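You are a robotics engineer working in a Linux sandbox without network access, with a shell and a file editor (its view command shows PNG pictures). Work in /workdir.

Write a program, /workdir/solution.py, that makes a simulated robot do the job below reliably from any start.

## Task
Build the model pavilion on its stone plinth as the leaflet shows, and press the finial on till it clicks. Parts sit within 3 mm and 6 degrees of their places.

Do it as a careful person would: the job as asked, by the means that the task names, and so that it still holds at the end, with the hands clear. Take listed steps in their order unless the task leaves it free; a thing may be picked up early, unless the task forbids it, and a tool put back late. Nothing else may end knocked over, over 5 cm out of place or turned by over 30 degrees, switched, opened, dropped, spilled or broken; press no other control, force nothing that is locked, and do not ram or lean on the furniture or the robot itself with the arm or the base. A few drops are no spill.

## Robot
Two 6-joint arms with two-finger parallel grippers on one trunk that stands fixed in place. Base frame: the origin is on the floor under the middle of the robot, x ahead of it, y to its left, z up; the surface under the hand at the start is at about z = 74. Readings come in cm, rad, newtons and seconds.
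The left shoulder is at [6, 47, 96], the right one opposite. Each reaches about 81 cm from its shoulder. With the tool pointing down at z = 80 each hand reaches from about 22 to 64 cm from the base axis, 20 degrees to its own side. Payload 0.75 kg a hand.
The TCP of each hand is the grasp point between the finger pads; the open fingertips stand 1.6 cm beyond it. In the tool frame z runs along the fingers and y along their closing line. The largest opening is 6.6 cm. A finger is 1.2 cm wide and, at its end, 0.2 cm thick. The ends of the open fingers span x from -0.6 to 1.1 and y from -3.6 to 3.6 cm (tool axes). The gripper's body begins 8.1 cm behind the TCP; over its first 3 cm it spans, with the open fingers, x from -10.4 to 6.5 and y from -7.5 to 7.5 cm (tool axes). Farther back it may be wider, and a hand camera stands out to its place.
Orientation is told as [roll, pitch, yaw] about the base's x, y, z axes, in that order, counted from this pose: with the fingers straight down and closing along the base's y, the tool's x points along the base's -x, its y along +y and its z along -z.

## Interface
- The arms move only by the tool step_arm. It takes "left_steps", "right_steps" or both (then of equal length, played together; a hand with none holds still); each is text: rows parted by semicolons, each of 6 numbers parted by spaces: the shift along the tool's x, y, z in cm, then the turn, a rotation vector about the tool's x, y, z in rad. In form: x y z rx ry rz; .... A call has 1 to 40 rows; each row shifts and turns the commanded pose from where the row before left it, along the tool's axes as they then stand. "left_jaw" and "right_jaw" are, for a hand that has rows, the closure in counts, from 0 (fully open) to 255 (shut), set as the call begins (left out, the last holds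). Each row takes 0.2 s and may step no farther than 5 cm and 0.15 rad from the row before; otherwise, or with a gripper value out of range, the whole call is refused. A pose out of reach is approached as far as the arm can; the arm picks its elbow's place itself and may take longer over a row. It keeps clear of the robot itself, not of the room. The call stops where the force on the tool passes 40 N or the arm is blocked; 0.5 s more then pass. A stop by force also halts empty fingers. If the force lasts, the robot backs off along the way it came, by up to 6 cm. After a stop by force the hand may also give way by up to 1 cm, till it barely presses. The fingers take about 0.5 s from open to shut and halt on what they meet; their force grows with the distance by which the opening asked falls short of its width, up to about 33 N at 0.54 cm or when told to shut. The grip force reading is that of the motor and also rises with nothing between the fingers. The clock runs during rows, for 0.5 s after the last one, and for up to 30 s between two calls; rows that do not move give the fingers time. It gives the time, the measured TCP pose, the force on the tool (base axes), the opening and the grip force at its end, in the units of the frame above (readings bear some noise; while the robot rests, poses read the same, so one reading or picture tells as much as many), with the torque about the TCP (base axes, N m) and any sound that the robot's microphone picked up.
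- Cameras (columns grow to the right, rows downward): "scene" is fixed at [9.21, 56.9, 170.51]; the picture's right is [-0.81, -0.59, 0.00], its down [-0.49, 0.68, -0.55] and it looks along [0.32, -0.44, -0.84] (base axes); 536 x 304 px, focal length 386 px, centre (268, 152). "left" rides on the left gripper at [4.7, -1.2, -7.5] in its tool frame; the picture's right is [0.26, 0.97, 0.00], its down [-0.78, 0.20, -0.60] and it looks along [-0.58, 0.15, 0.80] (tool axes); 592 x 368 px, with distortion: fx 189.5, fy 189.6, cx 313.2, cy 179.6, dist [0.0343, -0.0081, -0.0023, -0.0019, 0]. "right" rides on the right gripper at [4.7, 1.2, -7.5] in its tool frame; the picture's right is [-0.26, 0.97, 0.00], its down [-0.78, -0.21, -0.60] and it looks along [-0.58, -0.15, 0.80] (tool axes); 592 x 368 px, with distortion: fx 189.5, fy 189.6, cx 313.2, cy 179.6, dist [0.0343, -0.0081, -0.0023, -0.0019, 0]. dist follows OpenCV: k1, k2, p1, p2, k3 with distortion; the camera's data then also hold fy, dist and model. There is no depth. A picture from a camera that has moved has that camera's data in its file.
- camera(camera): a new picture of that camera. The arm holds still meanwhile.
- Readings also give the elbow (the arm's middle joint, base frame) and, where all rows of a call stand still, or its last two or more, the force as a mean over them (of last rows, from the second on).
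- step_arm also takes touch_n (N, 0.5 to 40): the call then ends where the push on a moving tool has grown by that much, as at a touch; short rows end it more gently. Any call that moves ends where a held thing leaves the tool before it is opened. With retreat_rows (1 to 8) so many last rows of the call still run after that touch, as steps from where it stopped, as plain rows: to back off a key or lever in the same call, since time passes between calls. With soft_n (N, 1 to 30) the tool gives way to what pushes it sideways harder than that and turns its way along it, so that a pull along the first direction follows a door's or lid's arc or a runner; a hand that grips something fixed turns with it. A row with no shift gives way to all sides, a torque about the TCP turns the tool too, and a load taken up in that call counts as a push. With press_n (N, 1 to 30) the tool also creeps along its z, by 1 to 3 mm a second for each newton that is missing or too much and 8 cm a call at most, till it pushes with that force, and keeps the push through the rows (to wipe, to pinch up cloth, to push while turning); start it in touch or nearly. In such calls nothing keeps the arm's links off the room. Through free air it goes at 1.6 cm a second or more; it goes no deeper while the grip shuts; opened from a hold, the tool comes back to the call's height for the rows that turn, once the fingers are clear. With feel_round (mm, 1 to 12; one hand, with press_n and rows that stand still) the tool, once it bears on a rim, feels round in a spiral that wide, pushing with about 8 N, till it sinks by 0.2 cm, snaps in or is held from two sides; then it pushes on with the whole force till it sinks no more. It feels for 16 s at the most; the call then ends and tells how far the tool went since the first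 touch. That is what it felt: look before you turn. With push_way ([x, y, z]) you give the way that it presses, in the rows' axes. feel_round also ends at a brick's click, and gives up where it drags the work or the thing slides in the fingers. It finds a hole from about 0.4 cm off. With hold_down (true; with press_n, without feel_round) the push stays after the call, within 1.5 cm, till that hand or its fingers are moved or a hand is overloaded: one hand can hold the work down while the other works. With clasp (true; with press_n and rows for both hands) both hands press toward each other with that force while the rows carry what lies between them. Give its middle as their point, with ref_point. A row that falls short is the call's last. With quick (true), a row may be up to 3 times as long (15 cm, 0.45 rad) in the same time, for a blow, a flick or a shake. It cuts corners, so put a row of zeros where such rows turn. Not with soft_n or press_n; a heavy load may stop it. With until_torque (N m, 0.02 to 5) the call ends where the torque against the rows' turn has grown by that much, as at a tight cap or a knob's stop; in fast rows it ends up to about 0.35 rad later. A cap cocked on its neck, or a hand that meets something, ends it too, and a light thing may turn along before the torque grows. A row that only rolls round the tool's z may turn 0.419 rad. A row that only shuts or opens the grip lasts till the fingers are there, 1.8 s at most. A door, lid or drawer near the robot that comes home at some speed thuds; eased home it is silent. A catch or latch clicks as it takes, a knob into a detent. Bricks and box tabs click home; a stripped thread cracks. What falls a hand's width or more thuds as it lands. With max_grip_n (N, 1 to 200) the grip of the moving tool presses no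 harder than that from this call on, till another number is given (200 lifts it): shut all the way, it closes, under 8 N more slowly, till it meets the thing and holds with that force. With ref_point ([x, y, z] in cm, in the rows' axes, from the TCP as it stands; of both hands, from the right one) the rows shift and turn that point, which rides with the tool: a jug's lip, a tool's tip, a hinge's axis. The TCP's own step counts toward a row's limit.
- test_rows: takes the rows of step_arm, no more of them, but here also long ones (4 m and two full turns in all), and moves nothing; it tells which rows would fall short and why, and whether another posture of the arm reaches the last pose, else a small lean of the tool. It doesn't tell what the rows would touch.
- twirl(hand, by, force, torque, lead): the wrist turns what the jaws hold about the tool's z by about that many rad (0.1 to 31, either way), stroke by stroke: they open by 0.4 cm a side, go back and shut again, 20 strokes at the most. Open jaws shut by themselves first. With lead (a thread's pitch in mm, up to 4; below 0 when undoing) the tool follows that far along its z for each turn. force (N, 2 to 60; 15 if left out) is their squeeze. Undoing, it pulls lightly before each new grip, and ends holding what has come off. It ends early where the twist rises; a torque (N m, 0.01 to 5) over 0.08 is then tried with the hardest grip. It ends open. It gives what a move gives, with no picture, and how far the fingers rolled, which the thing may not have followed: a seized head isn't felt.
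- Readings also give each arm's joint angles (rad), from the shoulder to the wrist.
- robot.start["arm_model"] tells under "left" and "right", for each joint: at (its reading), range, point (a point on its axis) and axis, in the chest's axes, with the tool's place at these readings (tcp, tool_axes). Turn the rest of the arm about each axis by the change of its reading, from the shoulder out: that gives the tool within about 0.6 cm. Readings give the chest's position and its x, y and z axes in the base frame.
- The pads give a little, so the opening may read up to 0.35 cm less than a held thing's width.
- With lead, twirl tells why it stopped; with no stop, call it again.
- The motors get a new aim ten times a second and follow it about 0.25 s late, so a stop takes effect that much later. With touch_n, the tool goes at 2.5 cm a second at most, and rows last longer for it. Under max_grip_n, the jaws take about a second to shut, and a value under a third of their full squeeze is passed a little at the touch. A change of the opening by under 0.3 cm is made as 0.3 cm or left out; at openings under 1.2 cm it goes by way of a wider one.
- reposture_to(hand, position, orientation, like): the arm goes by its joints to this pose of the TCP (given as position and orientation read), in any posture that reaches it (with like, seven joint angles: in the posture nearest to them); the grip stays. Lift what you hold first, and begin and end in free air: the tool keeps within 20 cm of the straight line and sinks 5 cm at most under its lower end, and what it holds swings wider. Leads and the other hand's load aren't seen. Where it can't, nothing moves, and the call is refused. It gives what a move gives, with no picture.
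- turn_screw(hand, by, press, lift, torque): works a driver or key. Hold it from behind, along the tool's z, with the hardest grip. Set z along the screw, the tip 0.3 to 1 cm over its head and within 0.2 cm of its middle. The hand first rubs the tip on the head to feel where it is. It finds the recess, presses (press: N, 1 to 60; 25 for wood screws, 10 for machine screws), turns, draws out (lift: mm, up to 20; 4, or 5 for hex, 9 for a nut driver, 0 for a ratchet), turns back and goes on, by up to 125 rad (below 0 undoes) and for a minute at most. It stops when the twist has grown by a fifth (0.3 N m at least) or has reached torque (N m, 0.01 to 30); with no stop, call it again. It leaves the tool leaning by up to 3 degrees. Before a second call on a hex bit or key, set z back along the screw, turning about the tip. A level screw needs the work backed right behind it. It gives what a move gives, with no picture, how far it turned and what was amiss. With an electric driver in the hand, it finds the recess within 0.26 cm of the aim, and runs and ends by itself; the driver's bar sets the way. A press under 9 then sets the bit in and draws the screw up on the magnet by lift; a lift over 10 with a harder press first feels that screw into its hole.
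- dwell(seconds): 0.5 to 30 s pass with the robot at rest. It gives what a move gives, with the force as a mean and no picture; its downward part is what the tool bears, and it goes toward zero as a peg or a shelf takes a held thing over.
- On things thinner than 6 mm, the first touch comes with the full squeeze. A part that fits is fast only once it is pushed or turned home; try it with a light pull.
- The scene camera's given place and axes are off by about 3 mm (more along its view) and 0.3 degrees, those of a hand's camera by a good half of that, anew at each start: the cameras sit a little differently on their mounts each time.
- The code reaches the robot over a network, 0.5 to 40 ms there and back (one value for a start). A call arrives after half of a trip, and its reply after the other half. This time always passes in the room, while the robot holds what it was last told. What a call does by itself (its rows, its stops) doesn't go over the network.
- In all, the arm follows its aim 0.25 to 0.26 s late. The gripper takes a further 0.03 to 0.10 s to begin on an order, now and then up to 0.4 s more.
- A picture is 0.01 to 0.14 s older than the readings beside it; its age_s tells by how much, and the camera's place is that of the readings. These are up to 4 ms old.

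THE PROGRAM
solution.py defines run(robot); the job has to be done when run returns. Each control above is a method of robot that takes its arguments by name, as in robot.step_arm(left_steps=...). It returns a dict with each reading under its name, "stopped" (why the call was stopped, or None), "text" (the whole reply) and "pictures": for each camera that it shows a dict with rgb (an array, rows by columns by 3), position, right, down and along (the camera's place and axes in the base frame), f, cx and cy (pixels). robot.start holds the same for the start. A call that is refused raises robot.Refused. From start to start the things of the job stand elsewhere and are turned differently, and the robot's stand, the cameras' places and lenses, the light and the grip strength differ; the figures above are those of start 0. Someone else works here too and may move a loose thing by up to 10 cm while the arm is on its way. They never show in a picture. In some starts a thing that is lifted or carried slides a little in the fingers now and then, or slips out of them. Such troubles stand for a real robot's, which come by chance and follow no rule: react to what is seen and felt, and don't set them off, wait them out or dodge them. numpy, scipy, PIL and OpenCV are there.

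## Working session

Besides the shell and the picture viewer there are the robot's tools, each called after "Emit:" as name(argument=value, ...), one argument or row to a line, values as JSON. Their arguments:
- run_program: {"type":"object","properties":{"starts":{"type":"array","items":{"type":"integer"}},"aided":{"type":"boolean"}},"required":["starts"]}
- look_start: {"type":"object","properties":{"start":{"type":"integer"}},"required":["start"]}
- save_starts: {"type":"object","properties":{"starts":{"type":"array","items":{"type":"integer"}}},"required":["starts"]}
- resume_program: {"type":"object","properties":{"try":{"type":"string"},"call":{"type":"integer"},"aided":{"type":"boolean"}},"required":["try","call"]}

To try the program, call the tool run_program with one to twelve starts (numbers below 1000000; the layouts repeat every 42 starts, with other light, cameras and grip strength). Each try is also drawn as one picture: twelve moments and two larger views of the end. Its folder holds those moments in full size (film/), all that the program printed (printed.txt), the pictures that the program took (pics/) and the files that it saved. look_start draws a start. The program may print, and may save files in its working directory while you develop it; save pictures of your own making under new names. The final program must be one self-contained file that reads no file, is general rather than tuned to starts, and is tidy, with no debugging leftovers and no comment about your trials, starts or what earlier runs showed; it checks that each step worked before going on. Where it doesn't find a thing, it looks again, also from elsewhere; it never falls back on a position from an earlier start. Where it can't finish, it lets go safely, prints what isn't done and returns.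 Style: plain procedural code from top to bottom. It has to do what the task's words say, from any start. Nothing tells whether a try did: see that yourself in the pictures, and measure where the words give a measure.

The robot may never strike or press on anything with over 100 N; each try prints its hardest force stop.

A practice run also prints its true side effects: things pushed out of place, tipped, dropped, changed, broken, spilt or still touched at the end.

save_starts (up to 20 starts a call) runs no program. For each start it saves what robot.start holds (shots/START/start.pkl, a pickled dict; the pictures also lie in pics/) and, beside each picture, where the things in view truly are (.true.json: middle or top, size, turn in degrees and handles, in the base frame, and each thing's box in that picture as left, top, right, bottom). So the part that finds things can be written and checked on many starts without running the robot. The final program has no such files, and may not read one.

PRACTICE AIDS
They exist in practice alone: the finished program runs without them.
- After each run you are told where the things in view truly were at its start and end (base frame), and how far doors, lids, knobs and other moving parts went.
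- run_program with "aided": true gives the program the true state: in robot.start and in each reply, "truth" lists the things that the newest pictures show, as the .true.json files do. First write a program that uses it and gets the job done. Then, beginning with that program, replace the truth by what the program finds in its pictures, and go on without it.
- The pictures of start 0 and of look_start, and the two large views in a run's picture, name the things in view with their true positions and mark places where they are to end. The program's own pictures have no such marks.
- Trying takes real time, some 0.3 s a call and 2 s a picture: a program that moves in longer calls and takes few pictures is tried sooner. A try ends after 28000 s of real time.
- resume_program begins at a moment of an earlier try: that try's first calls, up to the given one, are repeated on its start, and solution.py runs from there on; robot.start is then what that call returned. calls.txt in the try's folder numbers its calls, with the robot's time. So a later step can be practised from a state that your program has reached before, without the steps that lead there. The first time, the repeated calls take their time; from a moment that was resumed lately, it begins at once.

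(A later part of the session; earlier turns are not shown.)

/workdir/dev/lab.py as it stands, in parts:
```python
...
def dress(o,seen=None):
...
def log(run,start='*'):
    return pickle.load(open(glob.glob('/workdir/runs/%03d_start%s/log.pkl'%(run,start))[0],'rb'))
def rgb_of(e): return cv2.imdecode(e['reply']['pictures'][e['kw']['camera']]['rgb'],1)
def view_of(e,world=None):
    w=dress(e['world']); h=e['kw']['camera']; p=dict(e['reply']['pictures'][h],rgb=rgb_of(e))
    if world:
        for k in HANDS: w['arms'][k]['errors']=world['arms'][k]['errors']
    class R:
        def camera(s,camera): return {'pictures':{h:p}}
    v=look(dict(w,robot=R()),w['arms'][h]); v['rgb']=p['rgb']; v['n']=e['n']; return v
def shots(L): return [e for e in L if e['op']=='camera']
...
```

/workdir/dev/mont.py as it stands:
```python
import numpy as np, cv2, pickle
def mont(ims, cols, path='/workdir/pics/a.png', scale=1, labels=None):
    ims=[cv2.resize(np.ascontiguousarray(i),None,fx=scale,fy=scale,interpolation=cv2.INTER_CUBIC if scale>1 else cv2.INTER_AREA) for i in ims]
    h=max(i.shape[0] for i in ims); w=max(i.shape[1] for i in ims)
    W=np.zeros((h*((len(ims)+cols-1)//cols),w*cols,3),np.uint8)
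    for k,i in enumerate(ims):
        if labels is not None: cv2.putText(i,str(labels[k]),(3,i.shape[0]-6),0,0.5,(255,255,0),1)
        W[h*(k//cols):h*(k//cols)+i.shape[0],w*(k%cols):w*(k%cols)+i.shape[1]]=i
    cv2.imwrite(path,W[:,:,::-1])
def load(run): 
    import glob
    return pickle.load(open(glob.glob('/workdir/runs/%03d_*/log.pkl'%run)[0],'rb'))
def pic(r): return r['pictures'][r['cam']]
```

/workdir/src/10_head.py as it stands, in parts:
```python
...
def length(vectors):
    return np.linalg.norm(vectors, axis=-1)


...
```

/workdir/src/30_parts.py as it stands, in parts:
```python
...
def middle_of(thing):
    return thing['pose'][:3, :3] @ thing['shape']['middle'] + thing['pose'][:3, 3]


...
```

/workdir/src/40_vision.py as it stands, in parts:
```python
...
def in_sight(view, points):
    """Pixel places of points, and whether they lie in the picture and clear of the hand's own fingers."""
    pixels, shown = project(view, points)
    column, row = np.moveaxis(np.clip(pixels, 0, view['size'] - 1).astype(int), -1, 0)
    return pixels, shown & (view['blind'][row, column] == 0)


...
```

```bash
cd /workdir && cat src/75_handling.py src/80_steps.py src/90_run.py
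```

```text
# ---------------------------------------------------------------- handling

IN_HAND = np.diag([0.25, 0.25, 0.25, 0.06, 0.06, 0.06])
SEATED = np.diag([0.06, 0.06, 0.02, 0.004, 0.004, 0.012])
NEAR_SPANS = (14, 10, 7, 4, 3, 2, 2)


def measure(world, arms, groups, view_slack, spans=NEAR_SPANS):
    """Fits things to new views, and the arms' poses with them; tells how well each group agrees."""
    views = [look(world, arm) for arm in arms]
    before = [view['pose'] for view in views]
    fit(views, groups, world['things'], spans, view_slack)
    for arm, view, pose in zip(arms, views, before):
        arm['drift'] = view['pose'] @ inverse(pose) @ arm['drift']
        if arm['held']:
            arm['grip'] = inverse(tool_pose(arm)) @ arm['held']['pose']
    return [agreement(views, things[0], world['things']) for things, _ in groups]


def close_on(world, arm, part, grasp, opening):
    """Comes up to a part and grips it; backs off if the fingers are blocked or close on nothing."""
    there = (glide(world, arm, part['pose'] @ grasp @ shift(-2.5 * Z), 0.3, opening)
             and glide(world, arm, part['pose'] @ grasp, 0.17))
    if there:
        play(world, arm, [], 5, 0)
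        if arm['width'] > 0.5 * PINCHES[part['kind']][0] - 0.1:
            arm['held'], arm['grip'] = part, inverse(tool_pose(arm)) @ part['pose']
            arm['grip'][1, 3] = inverse(grasp)[1, 3]
            return True
    let_go(world, arm, opening)
    return False


def let_go(world, arm, opening):
    arm['held'] = None
    tool = tool_pose(arm)
    play(world, arm, [], 3, opening)
    glide(world, arm, shift(0.2 * Z) @ tool @ shift(-2 * Z), 1)
    glide(world, arm, shift(0.3 * Z) @ tool @ BACKED_OFF, 1)


def pick_up(world, plan):
    """Looks at a part from close by, grips it and lifts it."""
    arm, part, grasp = plan['arm'], plan['part'], plan['grasp']
    expected = part['pose']
    if not travel(world, arm, joints_for(arm, expected @ grasp @ BACKED_OFF), WIDE_OPEN):
        return False
    if measure(world, [arm], [([part], 0.5 * ON_TABLE)], VIEW_SLACK)[0] < 0.35:
        lose(world, part)
        return False
    if length(difference(part['pose'] @ grasp, expected @ grasp) * [1, 1, 1, 8, 8, 8]) > 2:
        return False
    if not close_on(world, arm, part, grasp, opening_for(part['kind']) + 2.5 * ('squared' in plan)):
        return False
    if 'squared' in plan:
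        arm['grip'] = inverse(plan['squared'])
    tool = tool_pose(arm)
    return glide(world, arm, shift(0.6 * Z) @ tool, 1) and glide(world, arm, shift(3 * Z) @ tool, 1)


def hand_over(world, giver, costs):
    """Passes a part to the other hand in the air; costs are those of the grasps that hand may take."""
    taker, part = other_arm(world, giver), giver['held']
    kind, things = part['kind'], [ROOM] + without(world['things'], part)
    order = costs.ravel().argsort()[:12]
    grasps = (symmetries(kind)[:, None] @ grasps_of(kind)).reshape(-1, 4, 4)[order]
    poses = shift(world['random'].uniform([24, -8, 92], [40, 8, 102], (8000, 3)))
    poses[:, :3, :3] = Rotation.random(len(poses), world['random']).as_matrix()
    ease = hold_costs(giver, kind, poses @ inverse(giver['grip']), things)
    poses, ease = poses[ease < 1], ease[ease < 1]
    totals = (ease[:, None] + hold_costs(taker, kind, poses[:, None] @ grasps, things) + costs.ravel()[order]
              + ramp(-arm_room(giver, joints_for(giver, poses @ inverse(giver['grip'])), things), -5, -2)[:, None])
    where, which = np.unravel_index(totals.argmin(), totals.shape)
    if np.isinf(totals.min()) or not travel(world, giver, joints_for(giver, poses[where] @ inverse(giver['grip']))):
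        return False
    if not travel(world, taker, joints_for(taker, part['pose'] @ grasps[which] @ BACKED_OFF), WIDE_OPEN):
        return False
    if measure(world, [giver, taker], [([part], IN_HAND)], [0 * VIEW_SLACK, 2 * VIEW_SLACK])[0] < 0.35:
        return False
    if not giver['held'] or not close_on(world, taker, part, grasps[which], opening_for(kind)):
        return False
    let_go(world, giver, opening_for(kind))
    return True


def put_down(world, arm, pose):
    """Sets a held part on the table."""
    part, tool = arm['held'], pose @ inverse(arm['grip'])
    if not travel(world, arm, joints_for(arm, shift(3 * Z) @ tool)):
        return False
    for height in 0.7, -0.1:
        glide(world, arm, shift(height * Z) @ tool, 0.3)
    if arm['held']:
        let_go(world, arm, max(opening_for(part['kind']), arm['width'] + 1.5))
        part['pose'] = pose
    return True


# ---------------------------------------------------------------- building

SEATS = {  # what a part sits on, how deep it goes in, how far its fit reaches out, and the leeway to the sides
    'table': ('plinth', 1.0, 0, 0.025),
    'railing': ('plinth', 0.8, 4.2, 0.035),
    'column': ('plinth', 1.2, 0, 0.025),
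    'beam': ('column', 1.3, 5.5, 0.06),
    'large roof': ('beam', 0.8, 4.6, 0.04),
    'lantern': ('large roof', 0.8, 2.1, 0.03),
    'small roof': ('lantern', 0.8, 1.7, 0.03),
    'finial': ('small roof', 0.9, 0, 0.04),
}
PLACES = [
    ('table', shift([1.4 * Z])),
    ('railing', spin(Z, QUARTER * np.array([0, 1, 3])) @ shift([0, BAY, 1.6])),
    ('column', shift(at_height(CORNERS, 1.2))),
    ('beam', shift([[0, y, 11.4] for y in (-BAY, BAY)])),
    ('beam', shift([[x, 0, 12.8] for x in (-BAY, BAY)]) @ spin(Z, QUARTER) @ OVERTURNED),
    ('large roof', shift([12.0 * Z])),
    ('lantern', shift([16.4 * Z])),
    ('small roof', shift([19.4 * Z])),
    ('finial', shift([23.9 * Z])),
]


def supports_of(world, kind, place):
    return [thing for thing in world['things'] if thing['kind'] == SEATS[kind][0] and 'place' in thing
            and length(thing['place'][:2, 3] - place[:2, 3]) < 9]


def goal_of(world, kind, place):
    """Where a part belongs, going by where the tops of its supports have been seen."""
    base = world['plinth']['pose']
    meant, seen = [], []
    for thing in supports_of(world, kind, place):
        points = thing['shape']['points']
        top = points[points[:, 2] > points[:, 2].max() - 0.01]
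        meant += list(carry(base @ thing['place'], top))
        seen += list(carry(thing['pose'], top))
    meant_middle, seen_middle = np.mean(meant, 0), np.mean(seen, 0)
    turn = np.angle(np.vdot((meant - meant_middle) @ [1, 1j, 0], (seen - seen_middle) @ [1, 1j, 0]))
    return shift(seen_middle) @ spin(Z, turn) @ shift(-meant_middle) @ base @ place


def offset_from(goal, part):
    """The step from a part to its goal; a round part may be turned any way."""
    if SEATS[part['kind']][2] == 0:
        goal = goal @ spin(Z, yaw_of(inverse(goal) @ part['pose']))
    return difference(goal, part['pose'])


def site_groups(world, part, place):
    supports = without(supports_of(world, part['kind'], place), world['plinth'])
    return [([part], IN_HAND), ([world['plinth']], 0 * SEATED)] + [([thing], SEATED) for thing in supports]


def watch(world, holder, place):
    """Brings the free hand's camera to where it best shows a held part over its place."""
    watcher, part = other_arm(world, holder), holder['held']
    groups = site_groups(world, part, place)
    tool = goal_of(world, part['kind'], place) @ inverse(holder['grip'])
    things = surroundings(world, watcher) + arm_things(holder, joints_for(holder, tool))
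    things += hand_things(tool @ BACKED_OFF, WIDE_OPEN)
    own = view_from(world, holder, holder['joints'])
    postures = np.vstack([vantages(world, watcher, part['pose'][:3, 3], near, 1.4 * near, things)[:14]
                          for near in (11, 15, 21, 29)])[:36]

    def doubt(joints):
        information = fit([dict(own), view_from(world, watcher, joints)], groups, world['things'], (0,), 4 * VIEW_SLACK)
        rows = np.zeros((6, len(information)))
        rows[:, :6 * len(groups)] = np.hstack([IN_HAND] + [-slack / max(len(groups) - 2, 1) for _, slack in groups[1:]])
        rows *= np.array([[1, 1, 0.5, 1, 1, SEATS[part['kind']][2]]]).T
        return np.trace(rows @ np.linalg.solve(information + np.eye(len(information)), rows.T))

    return any(travel(world, watcher, joints, WIDE_OPEN) for joints in sorted(postures, key=doubt)[:4])


def lower(world, arm, goal, floor):
    """Lowers a held part in small steps, only while it is in line with its goal, till it is floor over it or blocked."""
    part = arm['held']
    _, depth, lever, leeway = SEATS[part['kind']]
    lowest, pushed, waited = np.inf, 0, 0
    for _ in range(90):
        miss = offset_from(goal, part)
        height, aside, askew = -miss[2], length(miss[:2]), abs(miss[5]) * lever
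        if height < lowest - 0.06:
            lowest, pushed = height, 0
        inside = height < depth - 0.2
        allowed = leeway + 0.003 * waited + (0.1 if inside else 0.2 * max(height - depth - 0.15, 0))
        aligned = aside + askew < allowed
        note('  lower', miss * [10, 10, 10, 1000, 1000, 1000], pushed)
        if pushed > 0.7 or (aligned and height < floor):
            break
        step = np.zeros(6)
        step[:2] = miss[:2] * (0 if inside and aside < 0.06 else 0.5 if aligned else 1)
        step[2] = -aligned * (0.2 if inside else np.clip(0.5 * (height - depth), 0.12, 0.3))
        if askew > 0.6 * allowed or length(miss[3:5]) > 0.02:
            step[3:] = 0.8 * miss[3:]
            step[:3] += np.cross(step[3:], tool_pose(arm)[:3, 3] - part['pose'][:3, 3])
        pushed, waited = pushed - step[2], 0 if aligned else waited + 1
        if not play(world, arm, [nudged(arm['command'], step)]) or not arm['held']:
            break
    play(world, arm, [shift(0.7 * pushed * Z) @ arm['command']])
    return height


def seat(world, arm, place):
    """Puts a held part into its place, lets go and checks how it sits."""
    part, watcher = arm['held'], other_arm(world, arm)
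    kind, depth = part['kind'], SEATS[part['kind']][1]

    def over(height):
        return shift(height * Z) @ goal_of(world, kind, place) @ inverse(arm['grip'])

    def sighted(spans):
        return measure(world, [arm, watcher], site_groups(world, part, place), 4 * VIEW_SLACK, spans)[0] > 0.35

    if not (travel(world, arm, joints_for(arm, over(depth + 2.5))) and glide(world, arm, over(depth + 1.6))
            and arm['held'] and watch(world, arm, place)):
        return False
    for _ in range(5):
        if not arm['held'] or not sighted(NEAR_SPANS):
            return False
        glide(world, arm, over(depth + 0.9), 0.3)
        lower(world, arm, goal_of(world, kind, place), depth + 0.45)
        sighted(NEAR_SPANS[3:])
        height = lower(world, arm, goal_of(world, kind, place), -1)
        sighted(NEAR_SPANS[2:])
        if height < depth - 0.35:
            break
        glide(world, arm, over(depth + 1.6))
    else:
        return False
    let_go(world, arm, opening_for(kind))
    if sighted(NEAR_SPANS[2:]):
        miss = offset_from(goal_of(world, kind, place), part)
        note('  seated', kind, miss * [10, 10, 10, 1000, 1000, 1000])
        if length(miss[:2]) < 0.25 and -miss[2] < depth - 0.3 and length(miss[3:]) < 0.08:
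            part['place'] = place
    return 'place' in part


def move_on(world, arm, place, plan):
    """Takes a held part one stage nearer its place: into it, to the other hand, or to a stop on the table."""
    part, grasp = arm['held'], inverse(arm['grip'])
    kind, things = part['kind'], [ROOM] + without(world['things'], part)
    placing = place_costs(arm, kind, goal_of(world, kind, place), grasp[None], things)[:, 0]
    passing = meeting_costs(kind, grasp) + plan['onward'][OTHER[arm['hand']]]
    stopping = hold_costs(arm, kind, plan['stops'][:, None] @ symmetries(kind) @ grasp, things) + plan['stop costs'][:, None]
    note('  move_on', placing.min(), passing.min(), stopping.min(initial=np.inf))
    if 'squared' in plan or stopping.min(initial=np.inf) < min(placing.min(), passing.min()):
        stop, turn = np.unravel_index(stopping.argmin(), stopping.shape)
        return put_down(world, arm, plan['stops'][stop] @ symmetries(kind)[turn])
    if passing.min() < placing.min():
        return hand_over(world, arm, passing)
    return np.isfinite(placing.min()) and seat(world, arm, place @ symmetries(kind)[placing.argmin()])


def seek(world, part):
    """Looks for a lost part, first near where it was last and then all over the table."""
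    kind, last = part['kind'], np.r_[middle_of(part)[:2], TABLE_Z]
    nearer = min(world['arms'].values(), key=lambda arm: length(last - SHOULDER[arm['hand']]))
    views = []
    for reach in 14, 200:
        views += views_around(world, nearer, last, 4, 20, 30) if reach < 20 else overview(world, 0.1)
        volume = colour_volume(views, around(last, reach, 8), world['things'])
        poses = proposals(volume, kind, [UPRIGHT, ON_SIDE], world['things'], 4)
        thing, share = best_match(views, kind, poses, world['things'])
        if share > 0.45:
            world['things'].append(thing)
            return True
    return False


def fill(world, kind, place):
    """Gets a part of this kind into a place on the plinth."""
    for _ in range(8):
        while world['lost']:
            seek(world, world['lost'].pop())
        holders = [arm for arm in world['arms'].values() if arm['held']]
        if holders:
            part = holders[0]['held']
            if not move_on(world, holders[0], place, plan):
                raise RuntimeError
            if 'place' in part:
                return True
            continue
        parts = [thing for thing in world['things'] if thing['kind'] == kind and 'place' not in thing]
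        parts = [part for part in parts if part['pose'][2, 2] * place[2, 2] > 0.5] or parts
        if not parts:
            return False
        plan = plan_for(world, parts, goal_of(world, kind, place))
        if np.isinf(plan['cost']) and len(plan['stops']):
            plan.update(slanting_pick(world, parts))
        if np.isinf(plan['cost']):
            return False
        pick_up(world, plan)
    return False


# ---------------------------------------------------------------- the job

def make_world(robot):
    arms = {hand: {'hand': hand, 'errors': np.zeros(18), 'drift': np.eye(4), 'sag': np.zeros(6), 'held': None,
                   'grip': None, 'fixed': False, 'lens': lens(robot.start['pictures'][hand])} for hand in HANDS}
    world = {'robot': robot, 'arms': arms, 'things': [], 'lost': [], 'clicked': False, 'random': np.random.default_rng(0)}
    take_readings(world, robot.start)
    for arm in arms.values():
        arm['command'] = forward(arm['joints'])
    return world


def open_places(world):
    """The places still to be filled, in the leaflet's order and the far ones of each step first."""
    base = world['plinth']['pose']
    shoulder = min(SHOULDER.values(), key=lambda point: length(point - base[:3, 3]))
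    return [(kind, place) for kind, places in PLACES
            for place in sorted(places, key=lambda place: -length((base @ place)[:3, 3] - shoulder))
            if not any(thing['kind'] == kind and 'place' in thing and length((thing['place'] - place)[:3, 3]) < 1
                       for thing in world['things'])]


def build(world):
    while open_places(world):
        if not fill(world, *open_places(world)[0]):
            break
    print('left:', len(open_places(world)))


def run(robot):
    world = make_world(robot)
    if survey(world, 0):
        world['plinth']['place'] = UPRIGHT
        build(world)
```

```bash
cd /workdir && cat dev/build.sh dev/tail.py dev/n.py dev/show.py dev/lab.py dev/ed.py dev/x1.py dev/feas.py; ls runs; df -h /workdir | tail -1
```

```text
#!/bin/bash
# build.sh [extra files]: development build; build.sh final: clean build
cd /workdir
if [ "$1" = final ]; then cat src/[0-9]*.py | sed -e :a -e '/^\n*$/{$d;N;ba' -e '}' > solution.py; else cat src/[0-9]*.py dev/tail.py "$@" > solution.py; fi
python3 -c "exec(open('solution.py').read())" && wc -l solution.py


# ================= development harness
import pickle as _pk, time as _time, traceback as _tb, copy as _copy, zlib as _zl, base64 as _b64
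_LOG=[]; _W=[None]; _N=[0]
def _strip(o,memo=None):
    memo={} if memo is None else memo
    if id(o) in memo: return memo[id(o)]
    if isinstance(o,dict):
        d=memo[id(o)]={}
        for k,v in o.items():
            if k not in ('shape','robot','light','maps','blind'): d[k]=_strip(v,memo)
        return d
    if isinstance(o,(list,tuple)): return type(o)(_strip(v,memo) for v in o)
    return _copy.deepcopy(o)
def _dress(o,seen=None):
    seen=set() if seen is None else seen
    if id(o) in seen: return o
    if isinstance(o,dict):
        seen.add(id(o))
        for v in list(o.values()): _dress(v,seen)
        if 'kind' in o and 'pose' in o: o['shape']=SHAPES[o['kind']]
    elif isinstance(o,(list,tuple)):
        for v in o: _dress(v,seen)
    return o
def note(*a):
    _LOG.append({'op':'note','n':_N[0],'text':' '.join(np.array2string(np.asarray(x),precision=3,suppress_small=True,max_line_width=200) if isinstance(x,(np.ndarray,float,np.floating)) else str(x) for x in a)})
class _Spy:
    def __init__(s,r): s.r=r; s.start=r.start; s.Refused=r.Refused
    def __getattr__(s,name):
        def f(**kw):
            _N[0]+=1; e={'op':name,'kw':kw,'n':_N[0],'cpu':_time.process_time()}; _LOG.append(e)
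            r=getattr(s.r,name)(**kw); e['reply']=q=dict(r)
            if r.get('pictures'): q['pictures']={k:dict(p,rgb=cv2.imencode('.png',p['rgb'])[1]) for k,p in r['pictures'].items()}
            w=_W[0]
            if w:
                if name=='camera': e['world']=_strip(w)
                e['cmd']={h:a['command'].copy() for h,a in w['arms'].items()}
            return r
        return f
_mk=make_world
def make_world(robot):
    _W[0]=_mk(robot); return _W[0]
def _brief(x):
    if isinstance(x,dict) and 'cost' in x: return 'plan(%.2f %s %s)'%(x['cost'],_brief(x.get('arm')),_brief(x.get('part')))
    if isinstance(x,dict): return x.get('kind') and '%s@%s'%(x['kind'],x['pose'][:3,3].round(1) if 'pose' in x else '') or x.get('hand') or ('' if 'arms' in x else '{}')
    if isinstance(x,tuple): return '('+' '.join(_brief(v) for v in x)+')'
    if isinstance(x,(float,np.floating)): return '%.2f'%x
    if isinstance(x,np.ndarray): return str(x.round(2)) if x.size<7 else '.'
    if isinstance(x,list): return str(np.round(x,2)) if x and isinstance(x[0],float) else '[%d]'%len(x)
    return str(x)
def _trace(name,snap=False):
    f=globals().get(name)
    if f is None: return
    def g(*a,**k):
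        if snap and _W[0]: _LOG.append({'op':'snap','name':name,'n':_N[0],'state':_strip((_W[0],a[1:]))})
        n=_N[0]; t=_time.process_time(); r=f(*a,**k); note('%s[%d]'%(name,n),*[b for b in map(_brief,a) if len(b)>1 and name!='measure'],'->',_brief(r),'%.1fs'%(_time.process_time()-t)); return r
    globals()[name]=g
_measure=measure
def measure(world,arms,groups,*a):
    r=_measure(world,arms,groups,*a); _LOG.append({'op':'fit','n':_N[0],'world':_strip(world),'part':([i for i,t in enumerate(world['things']) if t is groups[0][0][0]]+[0])[0]}); return r
def _resume(robot,blob):
    w,a=_dress(_pk.loads(_zl.decompress(_b64.b64decode(blob)))); w['robot']=robot; _W[0]=w; return w,a
_run=globals().get('run')
def run(robot):
    t=_time.time()
    try: (globals().get('trial') or _run)(_Spy(robot))
    except Exception as x: print(repr(x),_tb.extract_tb(x.__traceback__)[-1][1:3]); note(" < ".join("%s:%d"%(f.name,f.lineno) for f in _tb.extract_tb(x.__traceback__)[::-1]),repr(x))
    if _W[0]: _LOG.append({'op':'snap','name':'end','n':_N[0],'state':_strip((_W[0],()))})
    print('calls',_N[0],'pictures',sum(e['op']=='camera' for e in _LOG),'cpu %.0f real %.0f'%(_time.process_time(),_time.time()-t))
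    _pk.dump(_LOG,open('log.pkl','wb'))
import sys,pickle,glob,re
run,st=sys.argv[1:3]; a=int(sys.argv[3]) if len(sys.argv)>3 else 0; b=int(sys.argv[4]) if len(sys.argv)>4 else 10**9; pat=sys.argv[5] if len(sys.argv)>5 else '.'
L=pickle.load(open(glob.glob('/workdir/runs/%03d_start%s*/log.pkl'%(int(run),st) if st=='' else '/workdir/runs/%03d_start%s/log.pkl'%(int(run),st))[0],'rb'))
N=L[-1]['n']; a=a if a>=0 else N+a
for e in L:
    if a<=e['n']<=b:
        t=e['text'] if e['op']=='note' else 'STOP %s %s'%(e['reply'].get('stopped'),re.findall(r'.*(?:approached|sound|heard).*',e['reply']['text'])) if 'reply' in e and (e['reply'].get('stopped') or re.search('approached|sound|heard',e['reply']['text'])) else 'REFUSED '+e['op'] if 'kw' in e and 'reply' not in e else ''
        if t and (re.search(pat,t) or t[:4] in('STOP','REFU')): print(e['n'],re.sub(r'(\.\d\d)\d+',r'\1',re.sub(' +',' ',t)))
"""show.py run start n... [kind] : overlays of the state after the fit that followed pictures n"""
exec(open('/workdir/dev/lab.py').read())
ims=[]; lab=[]; size=(360,270); cols=4; full=False; pre=False; kind=None; raw=False
for a in sys.argv[1:]:
    if ':' in a: L=log(*map(int,a.split(':'))); continue
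    if a in('full','zoom'): full=a=='full'; continue
    if a in('pre','post'): pre=a=='pre'; continue
    if a=='raw': raw=not raw; continue
    if a=='big': size=(592,368); cols=2; continue
    if not a.isdigit(): kind=a.replace('_',' ') if a!='any' else None; continue
    k=[i for i,e in enumerate(L) if e['op']=='camera' and e['n']>=int(a)][0]; e=L[k]; v=view_of(e); w=e['world']
    m=[x for x in L[k:] if x['op']=='fit']
    part=None
    if m and m[0]['n']-e['n']<2:
        w2=dress(m[0]['world']); part=w['things'][m[0]['part']]
        if not pre: v=view_of(dict(e,world=w2)); w=w2; part=w['things'][m[0]['part']]
    if kind or not part:
        part=min([t for t in w['things'] if kind in(None,t['kind'])],key=lambda t:length(middle_of(t)-carry(v['pose'],np.array([[0,-3,10.]]))[0]))
    th=[part]+[t for t in without(w['things'],part) if full or length(middle_of(t)-middle_of(part))<t['shape']['radius']+4]
    if full: im=overlay(v,[] if raw else th,w['things'],size,zoom=size[0]/592,at=carry(v['pose'],np.array([[-.9,.2,10.]])))
    else: im=overlay(v,[] if raw else th,w['things'],size,at=carry(part['pose'],part['shape']['points'])[:,None].repeat(2,1).reshape(-1,3)-np.tile([[0,0,0],[0,0,2.]],(len(part['shape']['points']),1)))
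    ims.append(im); lab.append('%d %s'%(e['n'],v['hand'][0]))
mont(ims,min(cols,len(ims)),labels=lab)
import os; os.environ["OPENBLAS_NUM_THREADS"]=os.environ["OMP_NUM_THREADS"]="1"
import sys,glob,pickle,time,os
sys.path.insert(0,'/workdir/dev')
from mont import *
for f in sorted(glob.glob('/workdir/src/[0-9]*.py')): exec(compile(open(f).read(),f,'exec'))
np.set_printoptions(linewidth=200,suppress=True,precision=3)
def read_joints(r,h):
    T=shift(np.array(r[h+'_position'])-SHOULDER[h]); T[:3,:3]=Rotation.from_euler('xyz',r[h+'_orientation']).as_matrix()@np.diag([-1.,1,-1])
    return backward(T)
X14=pickle.load(open('/workdir/dev/X14.pkl','rb'))
def oldview(r):
    h=r['cam']; p=pic(r); arm={'hand':h,'errors':X14[h],'joints':read_joints(r['read'],h),'lens':lens(p),'drift':np.eye(4)}
    v=make_view(p,tool_pose(arm)@camera_mount(h,X14[h]),finger_mask(arm,r['read'][h+'_width'])); v['rgb']=p['rgb']; v['arm']=arm; v['blockers']=[]
    return v
def overlay(v,things,scene=None,size=(440,330),match=True,zoom=None,at=None):
    scene=scene or things
    rgb=(255*np.clip(v['light'],0,1)**(1/2.2)).astype(np.uint8)
    P,ok=project(v,carry(things[0]['pose'],things[0]['shape']['points']) if at is None else at)
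    P=np.clip(P,0,v['size']); lo,hi=P.min(0)-8,P.max(0)+8; c=(lo+hi)/2; k=zoom or min(7,(np.array(size)/(hi-lo)).min())
    o=np.array(size)/2-k*c
    im=cv2.warpAffine(rgb,np.c_[k*np.eye(2),o],size,flags=cv2.INTER_CUBIC)
    for t in things:
        e=outline(v,t,scene); off,s=match_edges(v,e,3)
        for p,b,r,d,g in zip(e['pixels'],e['border'],e['rim'],off,s):
            col=((0,255,255) if b or r else (60,60,255)) if g and abs(d)<1 else ((255,0,255) if b or r else (160,160,160))
            cv2.circle(im,tuple((16*(k*p+o)).astype(int)),16,col,-1,cv2.LINE_AA,4)
    return im
def ray(v,uv):
    K=np.array([[v['focal'][0],0,v['centre'][0]],[0,v['focal'][1],v['centre'][1]],[0,0,1]])
    n=cv2.undistortPoints(np.array(uv,float).reshape(-1,1,2),K,v['distortion']).ravel()
    return unit(v['pose'][:3,:3]@np.r_[n,1])
def tri(obs):
    A=0;b=0
    for v,uv in obs:
        d=ray(v,uv); M=np.eye(3)-np.outer(d,d); A=A+M; b=b+M@v['pose'][:3,3]
    return np.linalg.solve(A,b)
def measure(views,build,par,poses,extra=(),slack=(.3,.3,.02,.002,.002,.05),its=6,sd=0.3,vs=(.04,.04,.04,.002,.002,.002)):
    """joint fit of shape parameters, poses and views"""
    names=list(par); x=np.array([par[n] for n in names],float); x0=x.copy()
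    things=[{'shape':build(**par),'pose':p} for p in poses]; scene=things+list(extra)
    fit(views,[([t],np.diag(slack)) for t in things],scene,(10,6,4),vs)
    n=len(x); N=n+6*len(things)+6*len(views); tot=np.zeros(N)
    from scipy.spatial import cKDTree
    for it in range(its):
        span=[6,4,3,3,2,2,2,2,2,2][it]; sh=build(**dict(zip(names,x)))
        for t in things: t['shape']=sh
        D=[]
        key=lambda E:np.c_[E[:,:3],E[:,6:9]+E[:,9:12]]
        for k in range(n):
            E2=build(**dict(zip(names,x+1e-3*np.eye(n)[k])))['edges']; d,i=cKDTree(key(E2)).query(key(sh['edges']))
            D.append(np.where((d<0.02)[:,None],(E2[i,:3]-sh['edges'][:,:3])/1e-3,0))
        D=np.array(D); Js=[];ms=[]
        for vi,v in enumerate(views):
            for ti,t in enumerate(things):
                e=outline(v,t,scene); off,s=match_edges(v,e,span); P=e['points'][s]
                pull=np.stack([((project(v,P+0.001*a)[0]-e['pixels'][s])*e['normals'][s]).sum(1)/0.001 for a in np.eye(3)],1)
                J=np.zeros((len(P),N)); J[:,:n]=np.einsum('kij,ij->ik',D[:,e['index'][s]]@t['pose'][:3,:3].T,pull)*sd
                J[:,n+6*ti:n+6*ti+6]=np.c_[pull,np.cross(P-t['pose'][:3,3],pull)]*slack
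                o=n+6*len(things)+6*vi; J[:,o:o+6]=-np.c_[pull,np.cross(P-v['pose'][:3,3],pull)]*vs
                Js.append(J);ms.append(off[s])
        sp=.15+.15*span; J=np.vstack(Js)/sp; m=np.concatenate(ms)/sp; st=np.zeros(N)
        for soft in (6,3,2,2):
            w=1/(1+((m-J@st)/soft)**2); H=(J.T*w)@J+np.eye(N); st=np.linalg.solve(H,(J.T*w)@m-tot)
        tot+=st; x=x+st[:n]*sd
        for ti,t in enumerate(things): t['pose']=nudged(t['pose'],st[n+6*ti:n+6*ti+6]*slack)
        for vi,v in enumerate(views): o=n+6*len(things)+6*vi; v['pose']=nudged(v['pose'],st[o:o+6]*vs)
    er=np.sqrt(np.diag(np.linalg.inv(H)))[:n]*sd
    print(', '.join('%s=%.3f(%.3f)'%a for a in zip(names,x,er)),'med px %.2f'%(np.median(abs(m-J@st))*sp),'agree',[round(float(agreement(views,t,scene)),2) for t in things],things[0]['pose'][:3,3])
    return things
def place_at(x,y,z,yaw): return shift([x,y,z])@spin(Z,np.radians(yaw))

def dress(o,seen=None):
    seen=set() if seen is None else seen
    if id(o) in seen: return o
    if isinstance(o,dict):
        seen.add(id(o))
        for v in list(o.values()): dress(v,seen)
        if 'kind' in o and 'pose' in o: o['shape']=SHAPES[o['kind']]
    elif isinstance(o,(list,tuple)):
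        for v in o: dress(v,seen)
    return o
def log(run,start='*'):
    return pickle.load(open(glob.glob('/workdir/runs/%03d_start%s/log.pkl'%(run,start))[0],'rb'))
def rgb_of(e): return cv2.imdecode(e['reply']['pictures'][e['kw']['camera']]['rgb'],1)
def view_of(e,world=None):
    w=dress(e['world']); h=e['kw']['camera']; p=dict(e['reply']['pictures'][h],rgb=rgb_of(e))
    if world:
        for k in HANDS: w['arms'][k]['errors']=world['arms'][k]['errors']
    class R:
        def camera(s,camera): return {'pictures':{h:p}}
    v=look(dict(w,robot=R()),w['arms'][h]); v['rgb']=p['rgb']; v['n']=e['n']; return v
def shots(L): return [e for e in L if e['op']=='camera']
def notes(L,a=0,b=1e9):
    for e in L:
        if e['op']=='note' and a<=e['n']<=b: print(e['n'],e['text'])
def note(*a): print(*a)
def resurvey(L,G):
    """runs survey again on logged pictures"""
    S=shots(L); w=dress(pickle.loads(pickle.dumps(S[0]['world']))); w['things']=[]
    S=[e for e in S if len(e['world']['things'])<3][:20]
    V=[view_of(e,w) for e in S]; first=[v for v,e in zip(V,S) if not e['world']['things']]
    keep={k:G[k] for k in ('overview','views_around','park')}
    G['overview']=lambda *a:list(first); G['park']=lambda *a:None
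    G['views_around']=lambda w,arm,*a:[v for v in V[len(first):] if v['hand']==arm['hand']]
    ok=survey(w,0); G.update(keep)
    return ok,w,V
G=globals()
def eul(T): return Rotation.from_matrix(T[:3,:3]).as_euler('xyz',True)
def surveyed(st):
    w,V=dress(pickle.load(open('/workdir/dev/sv%d.pkl'%st,'rb')))
    for v in V:
        n=colours_in(v)
        v.update(light=n['light'],maps=n['maps'],blind=v['blind'])
    return w,V
SV=[14,3,11,31,38,35,22]
def layout(st): 
    w=dress(pickle.load(open('/workdir/dev/layouts.pkl','rb'))[st])
    for a in w['arms'].values(): a['joints']=DRAWN_IN.copy()
    return w
if os.path.exists('/workdir/pics/a.png'): os.remove('/workdir/pics/a.png')
def rep(path,a,b,n=1):
    path='/workdir/src/'+[f for f in __import__('os').listdir('/workdir/src') if f.startswith(str(path))][0]
    s=open(path).read(); assert s.count(a)==n,(path,s.count(a),a[:60]); open(path,'w').write(s.replace(a,b))
def fn(path,name,b):
    """replace a whole top-level function"""
    import re
    path='/workdir/src/'+[f for f in __import__('os').listdir('/workdir/src') if f.startswith(str(path))][0]
    s=open(path).read(); m=re.search(r'^def %s\(.*?\n\n\n'%name,s,re.S|re.M); assert m,name
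    open(path,'w').write(s[:m.start()]+(b.strip('\n')+'\n\n\n' if b.strip() else '')+s[m.end():])
for _n in 'survey travel glide measure close_on let_go watch lower seek plan_for slanting_pick lose'.split(): _trace(_n)
for _n in 'fill pick_up hand_over put_down seat'.split(): _trace(_n,True)
exec(open('/workdir/dev/lab.py').read())
for st in map(int,sys.argv[1:]):
    w=layout(st); w['plinth']['place']=UPRIGHT; o=[]; t=time.time()
    while open_places(w):
        kind,place=open_places(w)[0]; goal=goal_of(w,kind,place)
        parts=[x for x in w['things'] if x['kind']==kind and 'place' not in x]; parts=[p for p in parts if p['pose'][2,2]*place[2,2]>.5] or parts
        p=plan_for(w,parts,goal); s=''
        if np.isinf(p['cost']) and len(p['stops']): p.update(slanting_pick(w,parts)); s='s'
        o.append('%s%s%.1f'%(s,p['arm']['hand'][0],p['cost'])); p['part'].update(pose=goal,place=place)
    print('%2d'%st,' '.join('%5s'%x for x in o),'%.0fs'%(time.time()-t))
001_start0
004_start14
005_start14
006_start14
007_start14
008_start14
009_start0
009_start1
009_start2
010_start14
011_start14
012_start14
013_start14
014_start11
014_start22
014_start3
014_start31
014_start35
014_start38
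015_start0
015_start1
015_start10
015_start12
015_start15
015_start16
015_start2
015_start4
015_start5
015_start6
015_start8
015_start9
016_start1
016_start10
016_start20
016_start21
016_start23
016_start24
016_start25
016_start27
016_start28
016_start29
016_start30
016_start5
017_start13
017_start17
017_start18
017_start19
017_start26
017_start32
017_start33
017_start34
017_start36
017_start37
017_start39
017_start7
018_start0
018_start2
018_start3
018_start4
019_start0
020_start14
020_start37
020_start5
/dev/vda        252G  2.8G   79G   4% /
```

```bash
cd /workdir && sed -i "s|rgb=(255\*np.clip(v\['light'\],0,1)\*\*(1/2.2)).astype(np.uint8)|rgb=(255*(v['light']/65535)**(1/2.2)).astype(np.uint8)|" dev/lab.py && for s in 14 37; do python3 dev/n.py 20 $s 60 | cut -c1-170; echo; done; ls runs/020_start14
```

```text
60 travel[58] left [-0.52 0.59 1.33 -0.76 1.14 0.48] 6.60 -> True 0.2s
63 travel[61] left [-0.94 0.19 2.27 -2.53 0.51 1.66] 6.60 -> True 0.2s
66 travel[64] left [-0.8 0.92 0.54 -0.14 1.73 2.59] 6.60 -> True 0.2s
67 survey[0] -> True 38.2s
67 plan_for[67] [1] -> plan(0.27 left table@[61.3 19.5 74. ]) 0.3s
69 travel[67] left [-0.67 0.75 1.34 0.76 0.76 -1.45] 6.60 -> True 0.4s
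70 measure[69] -> [0.97] 0.1s
72 glide[70] left 0.30 5.40 -> True 0.0s
74 glide[72] left 0.17 -> True 0.0s
75 close_on[70] left table@[61.5 19.6 74. ] 5.40 -> True 0.0s
76 glide[75] left -> True 0.0s
77 glide[76] left -> True 0.0s
77 pick_up[67] plan(0.27 left table@[61. 19.9 76.5]) -> True 0.5s
77  move_on 0.26 inf inf
79 travel[77] left [-0.92 0.86 1.12 -0.64 0.72 1.08] -> True 0.5s
80 glide[79] left -> True 0.0s
82 travel[80] right [0.4 0.55 1.81 0.82 0.96 0.07] 6.60 -> True 0.2s
82 watch[80] left -> True 1.3s
84 measure[82] -> [0. 0.93] 0.3s
84 seat[77] left -> False 2.0s
84 Traceback (most recent call last):
 File "solution.py", line 1568, in run
 try: (globals().get('trial') or _run)(_Spy(robot))
 ~~~~~~~~~~~~~~~~~~~~~~~~~~~~~~~~^^^^^^^^^^^^^
 File "solution.py", line 1502, in run
 build(world)
 ~~~~~^^^^^^^
 File "solution.py", line 1493, in build
 if not fill(world, *open_places(world)[0]):
 ~~~~^^^^^^^^^^^^^^^^^^^^^^^^^^^^^^^
 File "solution.py", line 1561, in g
 n=_N[0]; t=_time.process_time(); r=f(*a,**k); note('%s[%d]'%(name,n),*[b for b in map(_brief,a) if len(b)>1 and name!='measure'],'->',_brief(r),'%.1fs'%(_time.process_ti
 ~^^^^^^^^
 File "solution.py", line 1452, in fill
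 raise RuntimeError
RuntimeError


60 travel[58] left [-1.67 0.84 0.84 0.8 1.6 0.06] 6.60 -> True 0.2s
63 travel[61] left [-1.04 0.08 2.44 -2.56 0.56 1.71] 6.60 -> True 0.3s
66 travel[64] left [-0.9 0.65 1.03 -0.14 1.5 2.64] 6.60 -> True 0.3s
67 survey[0] -> True 36.5s
67 plan_for[67] [1] -> plan(0.17 left table@[44.4 10.6 74. ]) 0.4s
69 travel[67] left [-0.92 0.59 1.51 0.43 0.92 -1.39] 6.60 -> True 0.4s
70 measure[69] -> [0.] 0.1s
70 lose[70] table@[44. 11.9 74. ] -> None 0.0s
70 pick_up[67] plan(0.17 left table@[44. 11.9 74. ]) -> False 0.4s
72 travel[70] left [-0.19 0.88 1.2 -0.82 1.52 -2.68] 6.60 -> True 0.3s
75 travel[73] left [ 0.06 0.61 2.28 -1.73 1.49 1.66] 6.60 -> True 0.4s
79 travel[76] left [-1.37 0.93 1.1 0.99 1.77 2.64] 6.60 -> True 0.4s
82 travel[80] left [-0.52 0.66 1.06 -0.37 1.48 2.84] 6.60 -> True 0.3s
85 travel[83] left [0. 0.07 1.52 0. 1.55 1.4 ] 6.60 -> True 0.2s
88 travel[86] left [-0.5 0.24 1.28 -0. 1.61 0.9 ] 6.60 -> True 0.2s
91 travel[89] left [-0.9 0.4 1.05 0. 1.64 0.8 ] 6.60 -> True 0.2s
94 travel[92] left [-0.65 0.45 0.98 -0. 1.62 -0.4 ] 6.60 -> True 0.2s
97 travel[95] left [-0.85 0.07 1.52 0. 1.65 -0.8 ] 6.60 -> True 0.2s
100 travel[98] left [ 0. -0.35 1.75 0. 1.45 0. ] -> True 0.1s
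102 travel[98] right [ 0. 0.07 1.52 0. 1.55 -1.4 ] 6.60 -> True 0.3s
105 travel[103] right [ 0.5 0.24 1.28 0. 1.61 -0.9 ] 6.60 -> True 0.2s
108 travel[106] right [ 0.9 0.4 1.05 -0. 1.64 -0.8 ] 6.60 -> True 0.2s
111 travel[109] right [0.65 0.45 0.98 0. 1.62 0.4 ] 6.60 -> True 0.2s
114 travel[112] right [ 0.85 0.07 1.52 -0. 1.65 0.8 ] 6.60 -> True 0.2s
115 seek[70] table@[44. 11.9 74. ] -> False 10.0s
115 fill[67] table -> False 10.8s

calls.txt
film
film.png
log.pkl
pics
printed.txt
solution.py
```

```bash
cd /workdir && python3 dev/show.py 20:14 big full 83 84 20:37 pre 70 73 20:5 post 82 83
```

```text
Traceback (most recent call last):
  File "/workdir/dev/show.py", line 11, in <module>
    k=[i for i,e in enumerate(L) if e['op']=='camera' and e['n']>=int(a)][0]; e=L[k]; v=view_of(e); w=e['world']
      ~~~~~~~~~~~~~~~~~~~~~~~~~~~~~~~~~~~~~~~~~~~~~~~~~~~~~~~~~~~~~~~~~~~^^^
IndexError: list index out of range
```

View /workdir/pics/a.png

```text
The path /workdir/pics/a.png does not exist. Please provide a valid path.
```

```bash
cd /workdir && python3 dev/n.py 20 5 70 | grep measure; python3 dev/show.py 20:14 big full 83 84 20:37 pre 70 73
```

```text
70 measure[69] -> [0.74] 0.1s
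82 measure[80] -> [0.29 0.78] 0.3s
 n=_N[0]; t=_time.process_time(); r=f(*a,**k); note('%s[%d]'%(name,n),*[b for b in map(_brief,a) if len(b)>1 and name!='measure'],'->',_brief(r),'%.1fs'%(_time.process_time()-t)); return r
```

View /workdir/pics/a.png

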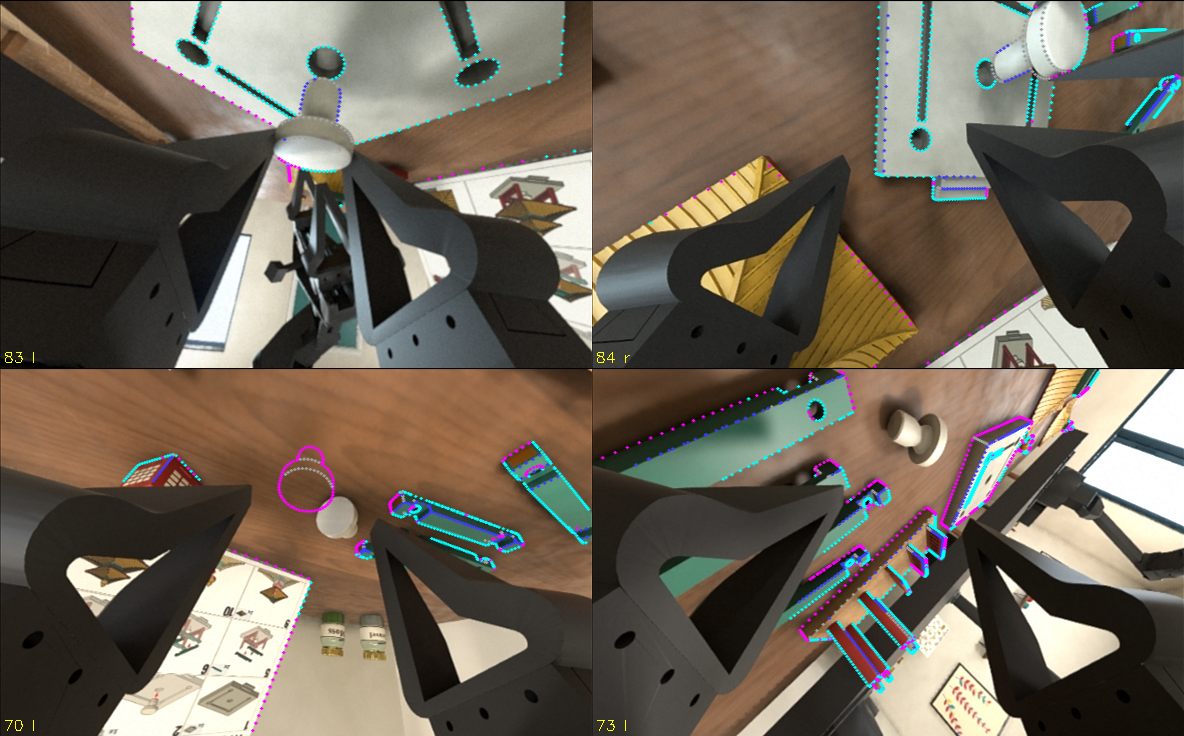

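```bash
cd /workdir && cat > dev/t.py <<'E'
exec(open('/workdir/dev/lab.py').read())
ims=[]
for r,n,c in ((37,73,(325,65)),(14,84,(435,55)),(14,83,(320,115))):
    L=log(20,r); e=[e for e in shots(L) if e['n']==n][0]; im=rgb_of(e); k=5
    ims.append(cv2.warpAffine(im,np.c_[k*np.eye(2),np.array([220,250])-k*np.array(c)],(440,500),flags=cv2.INTER_CUBIC))
mont(ims,3)
L=log(20,37)
for e in L:
    if 'reply' in e and 'truth' in e['reply']:
        t=[x for x in e['reply']['truth'] if 'table' in str(x.get('name'))]
        if t and e['n'] in (3,6,9,12,15,67,70,73): print(e['n'],t)
E
python3 dev/t.py | cut -c1-400
```

```text
(no output)
```

View /workdir/pics/a.png

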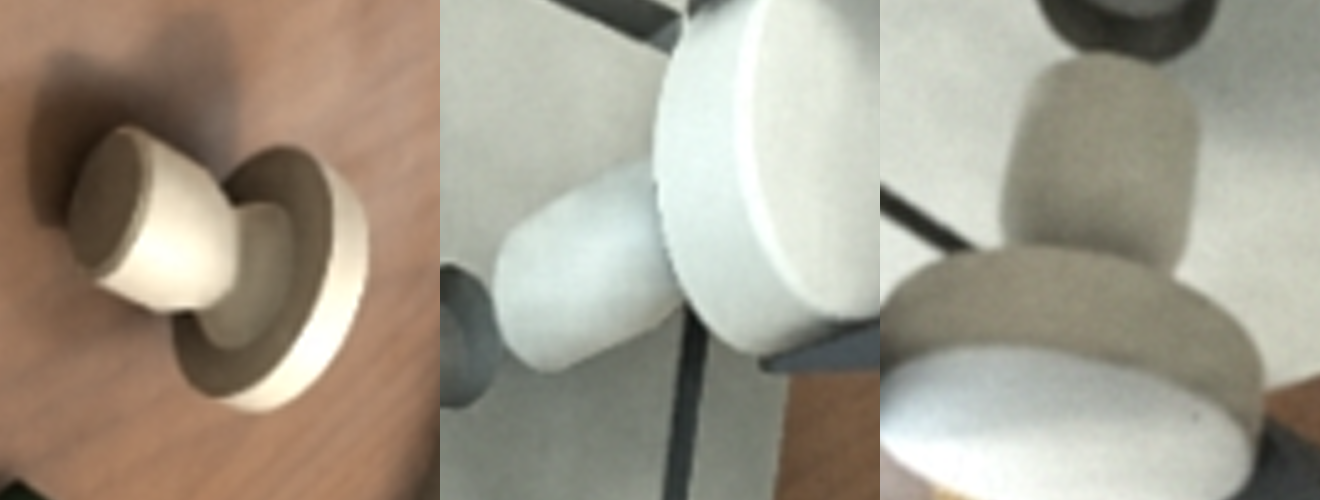

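```bash
cd /workdir && cat > dev/t.py <<'E'
exec(open('/workdir/dev/lab.py').read())
L=log(20,37)
for e in L:
    if 'reply' in e and e['reply'].get('truth'):
        if e['n']==3: print([x['name'] for x in e['reply']['truth']])
        t=[x for x in e['reply']['truth'] if 'stone' in str(x.get('name')) or 'tab' in x['name']]
        if t and e['op']=='camera': print(e['n'],t)
print(open('/workdir/runs/020_start37/printed.txt').read()[:1500])
ims=[];lab=[]
w=dress([e for e in L if e['op']=='snap'][0]['state'][0]); t=[x for x in w['things'] if x['kind']=='table'][0]
for e in shots(L):
    v=view_of(e,w); p,ok=in_sight(v,middle_of(t)[None])
    if ok[0]:
        k=length(middle_of(t)-v['pose'][:3,3])/12
        ims.append(cv2.warpAffine(v['rgb'],np.c_[k*np.eye(2),np.array([110,110])-k*p[0]],(220,220),flags=cv2.INTER_CUBIC)); lab.append(str(e['n']))
mont(ims,6,labels=lab)
E
python3 dev/t.py | cut -c1-400
```

```text
left: 16
calls 115 pictures 35 cpu 48 real 204
```

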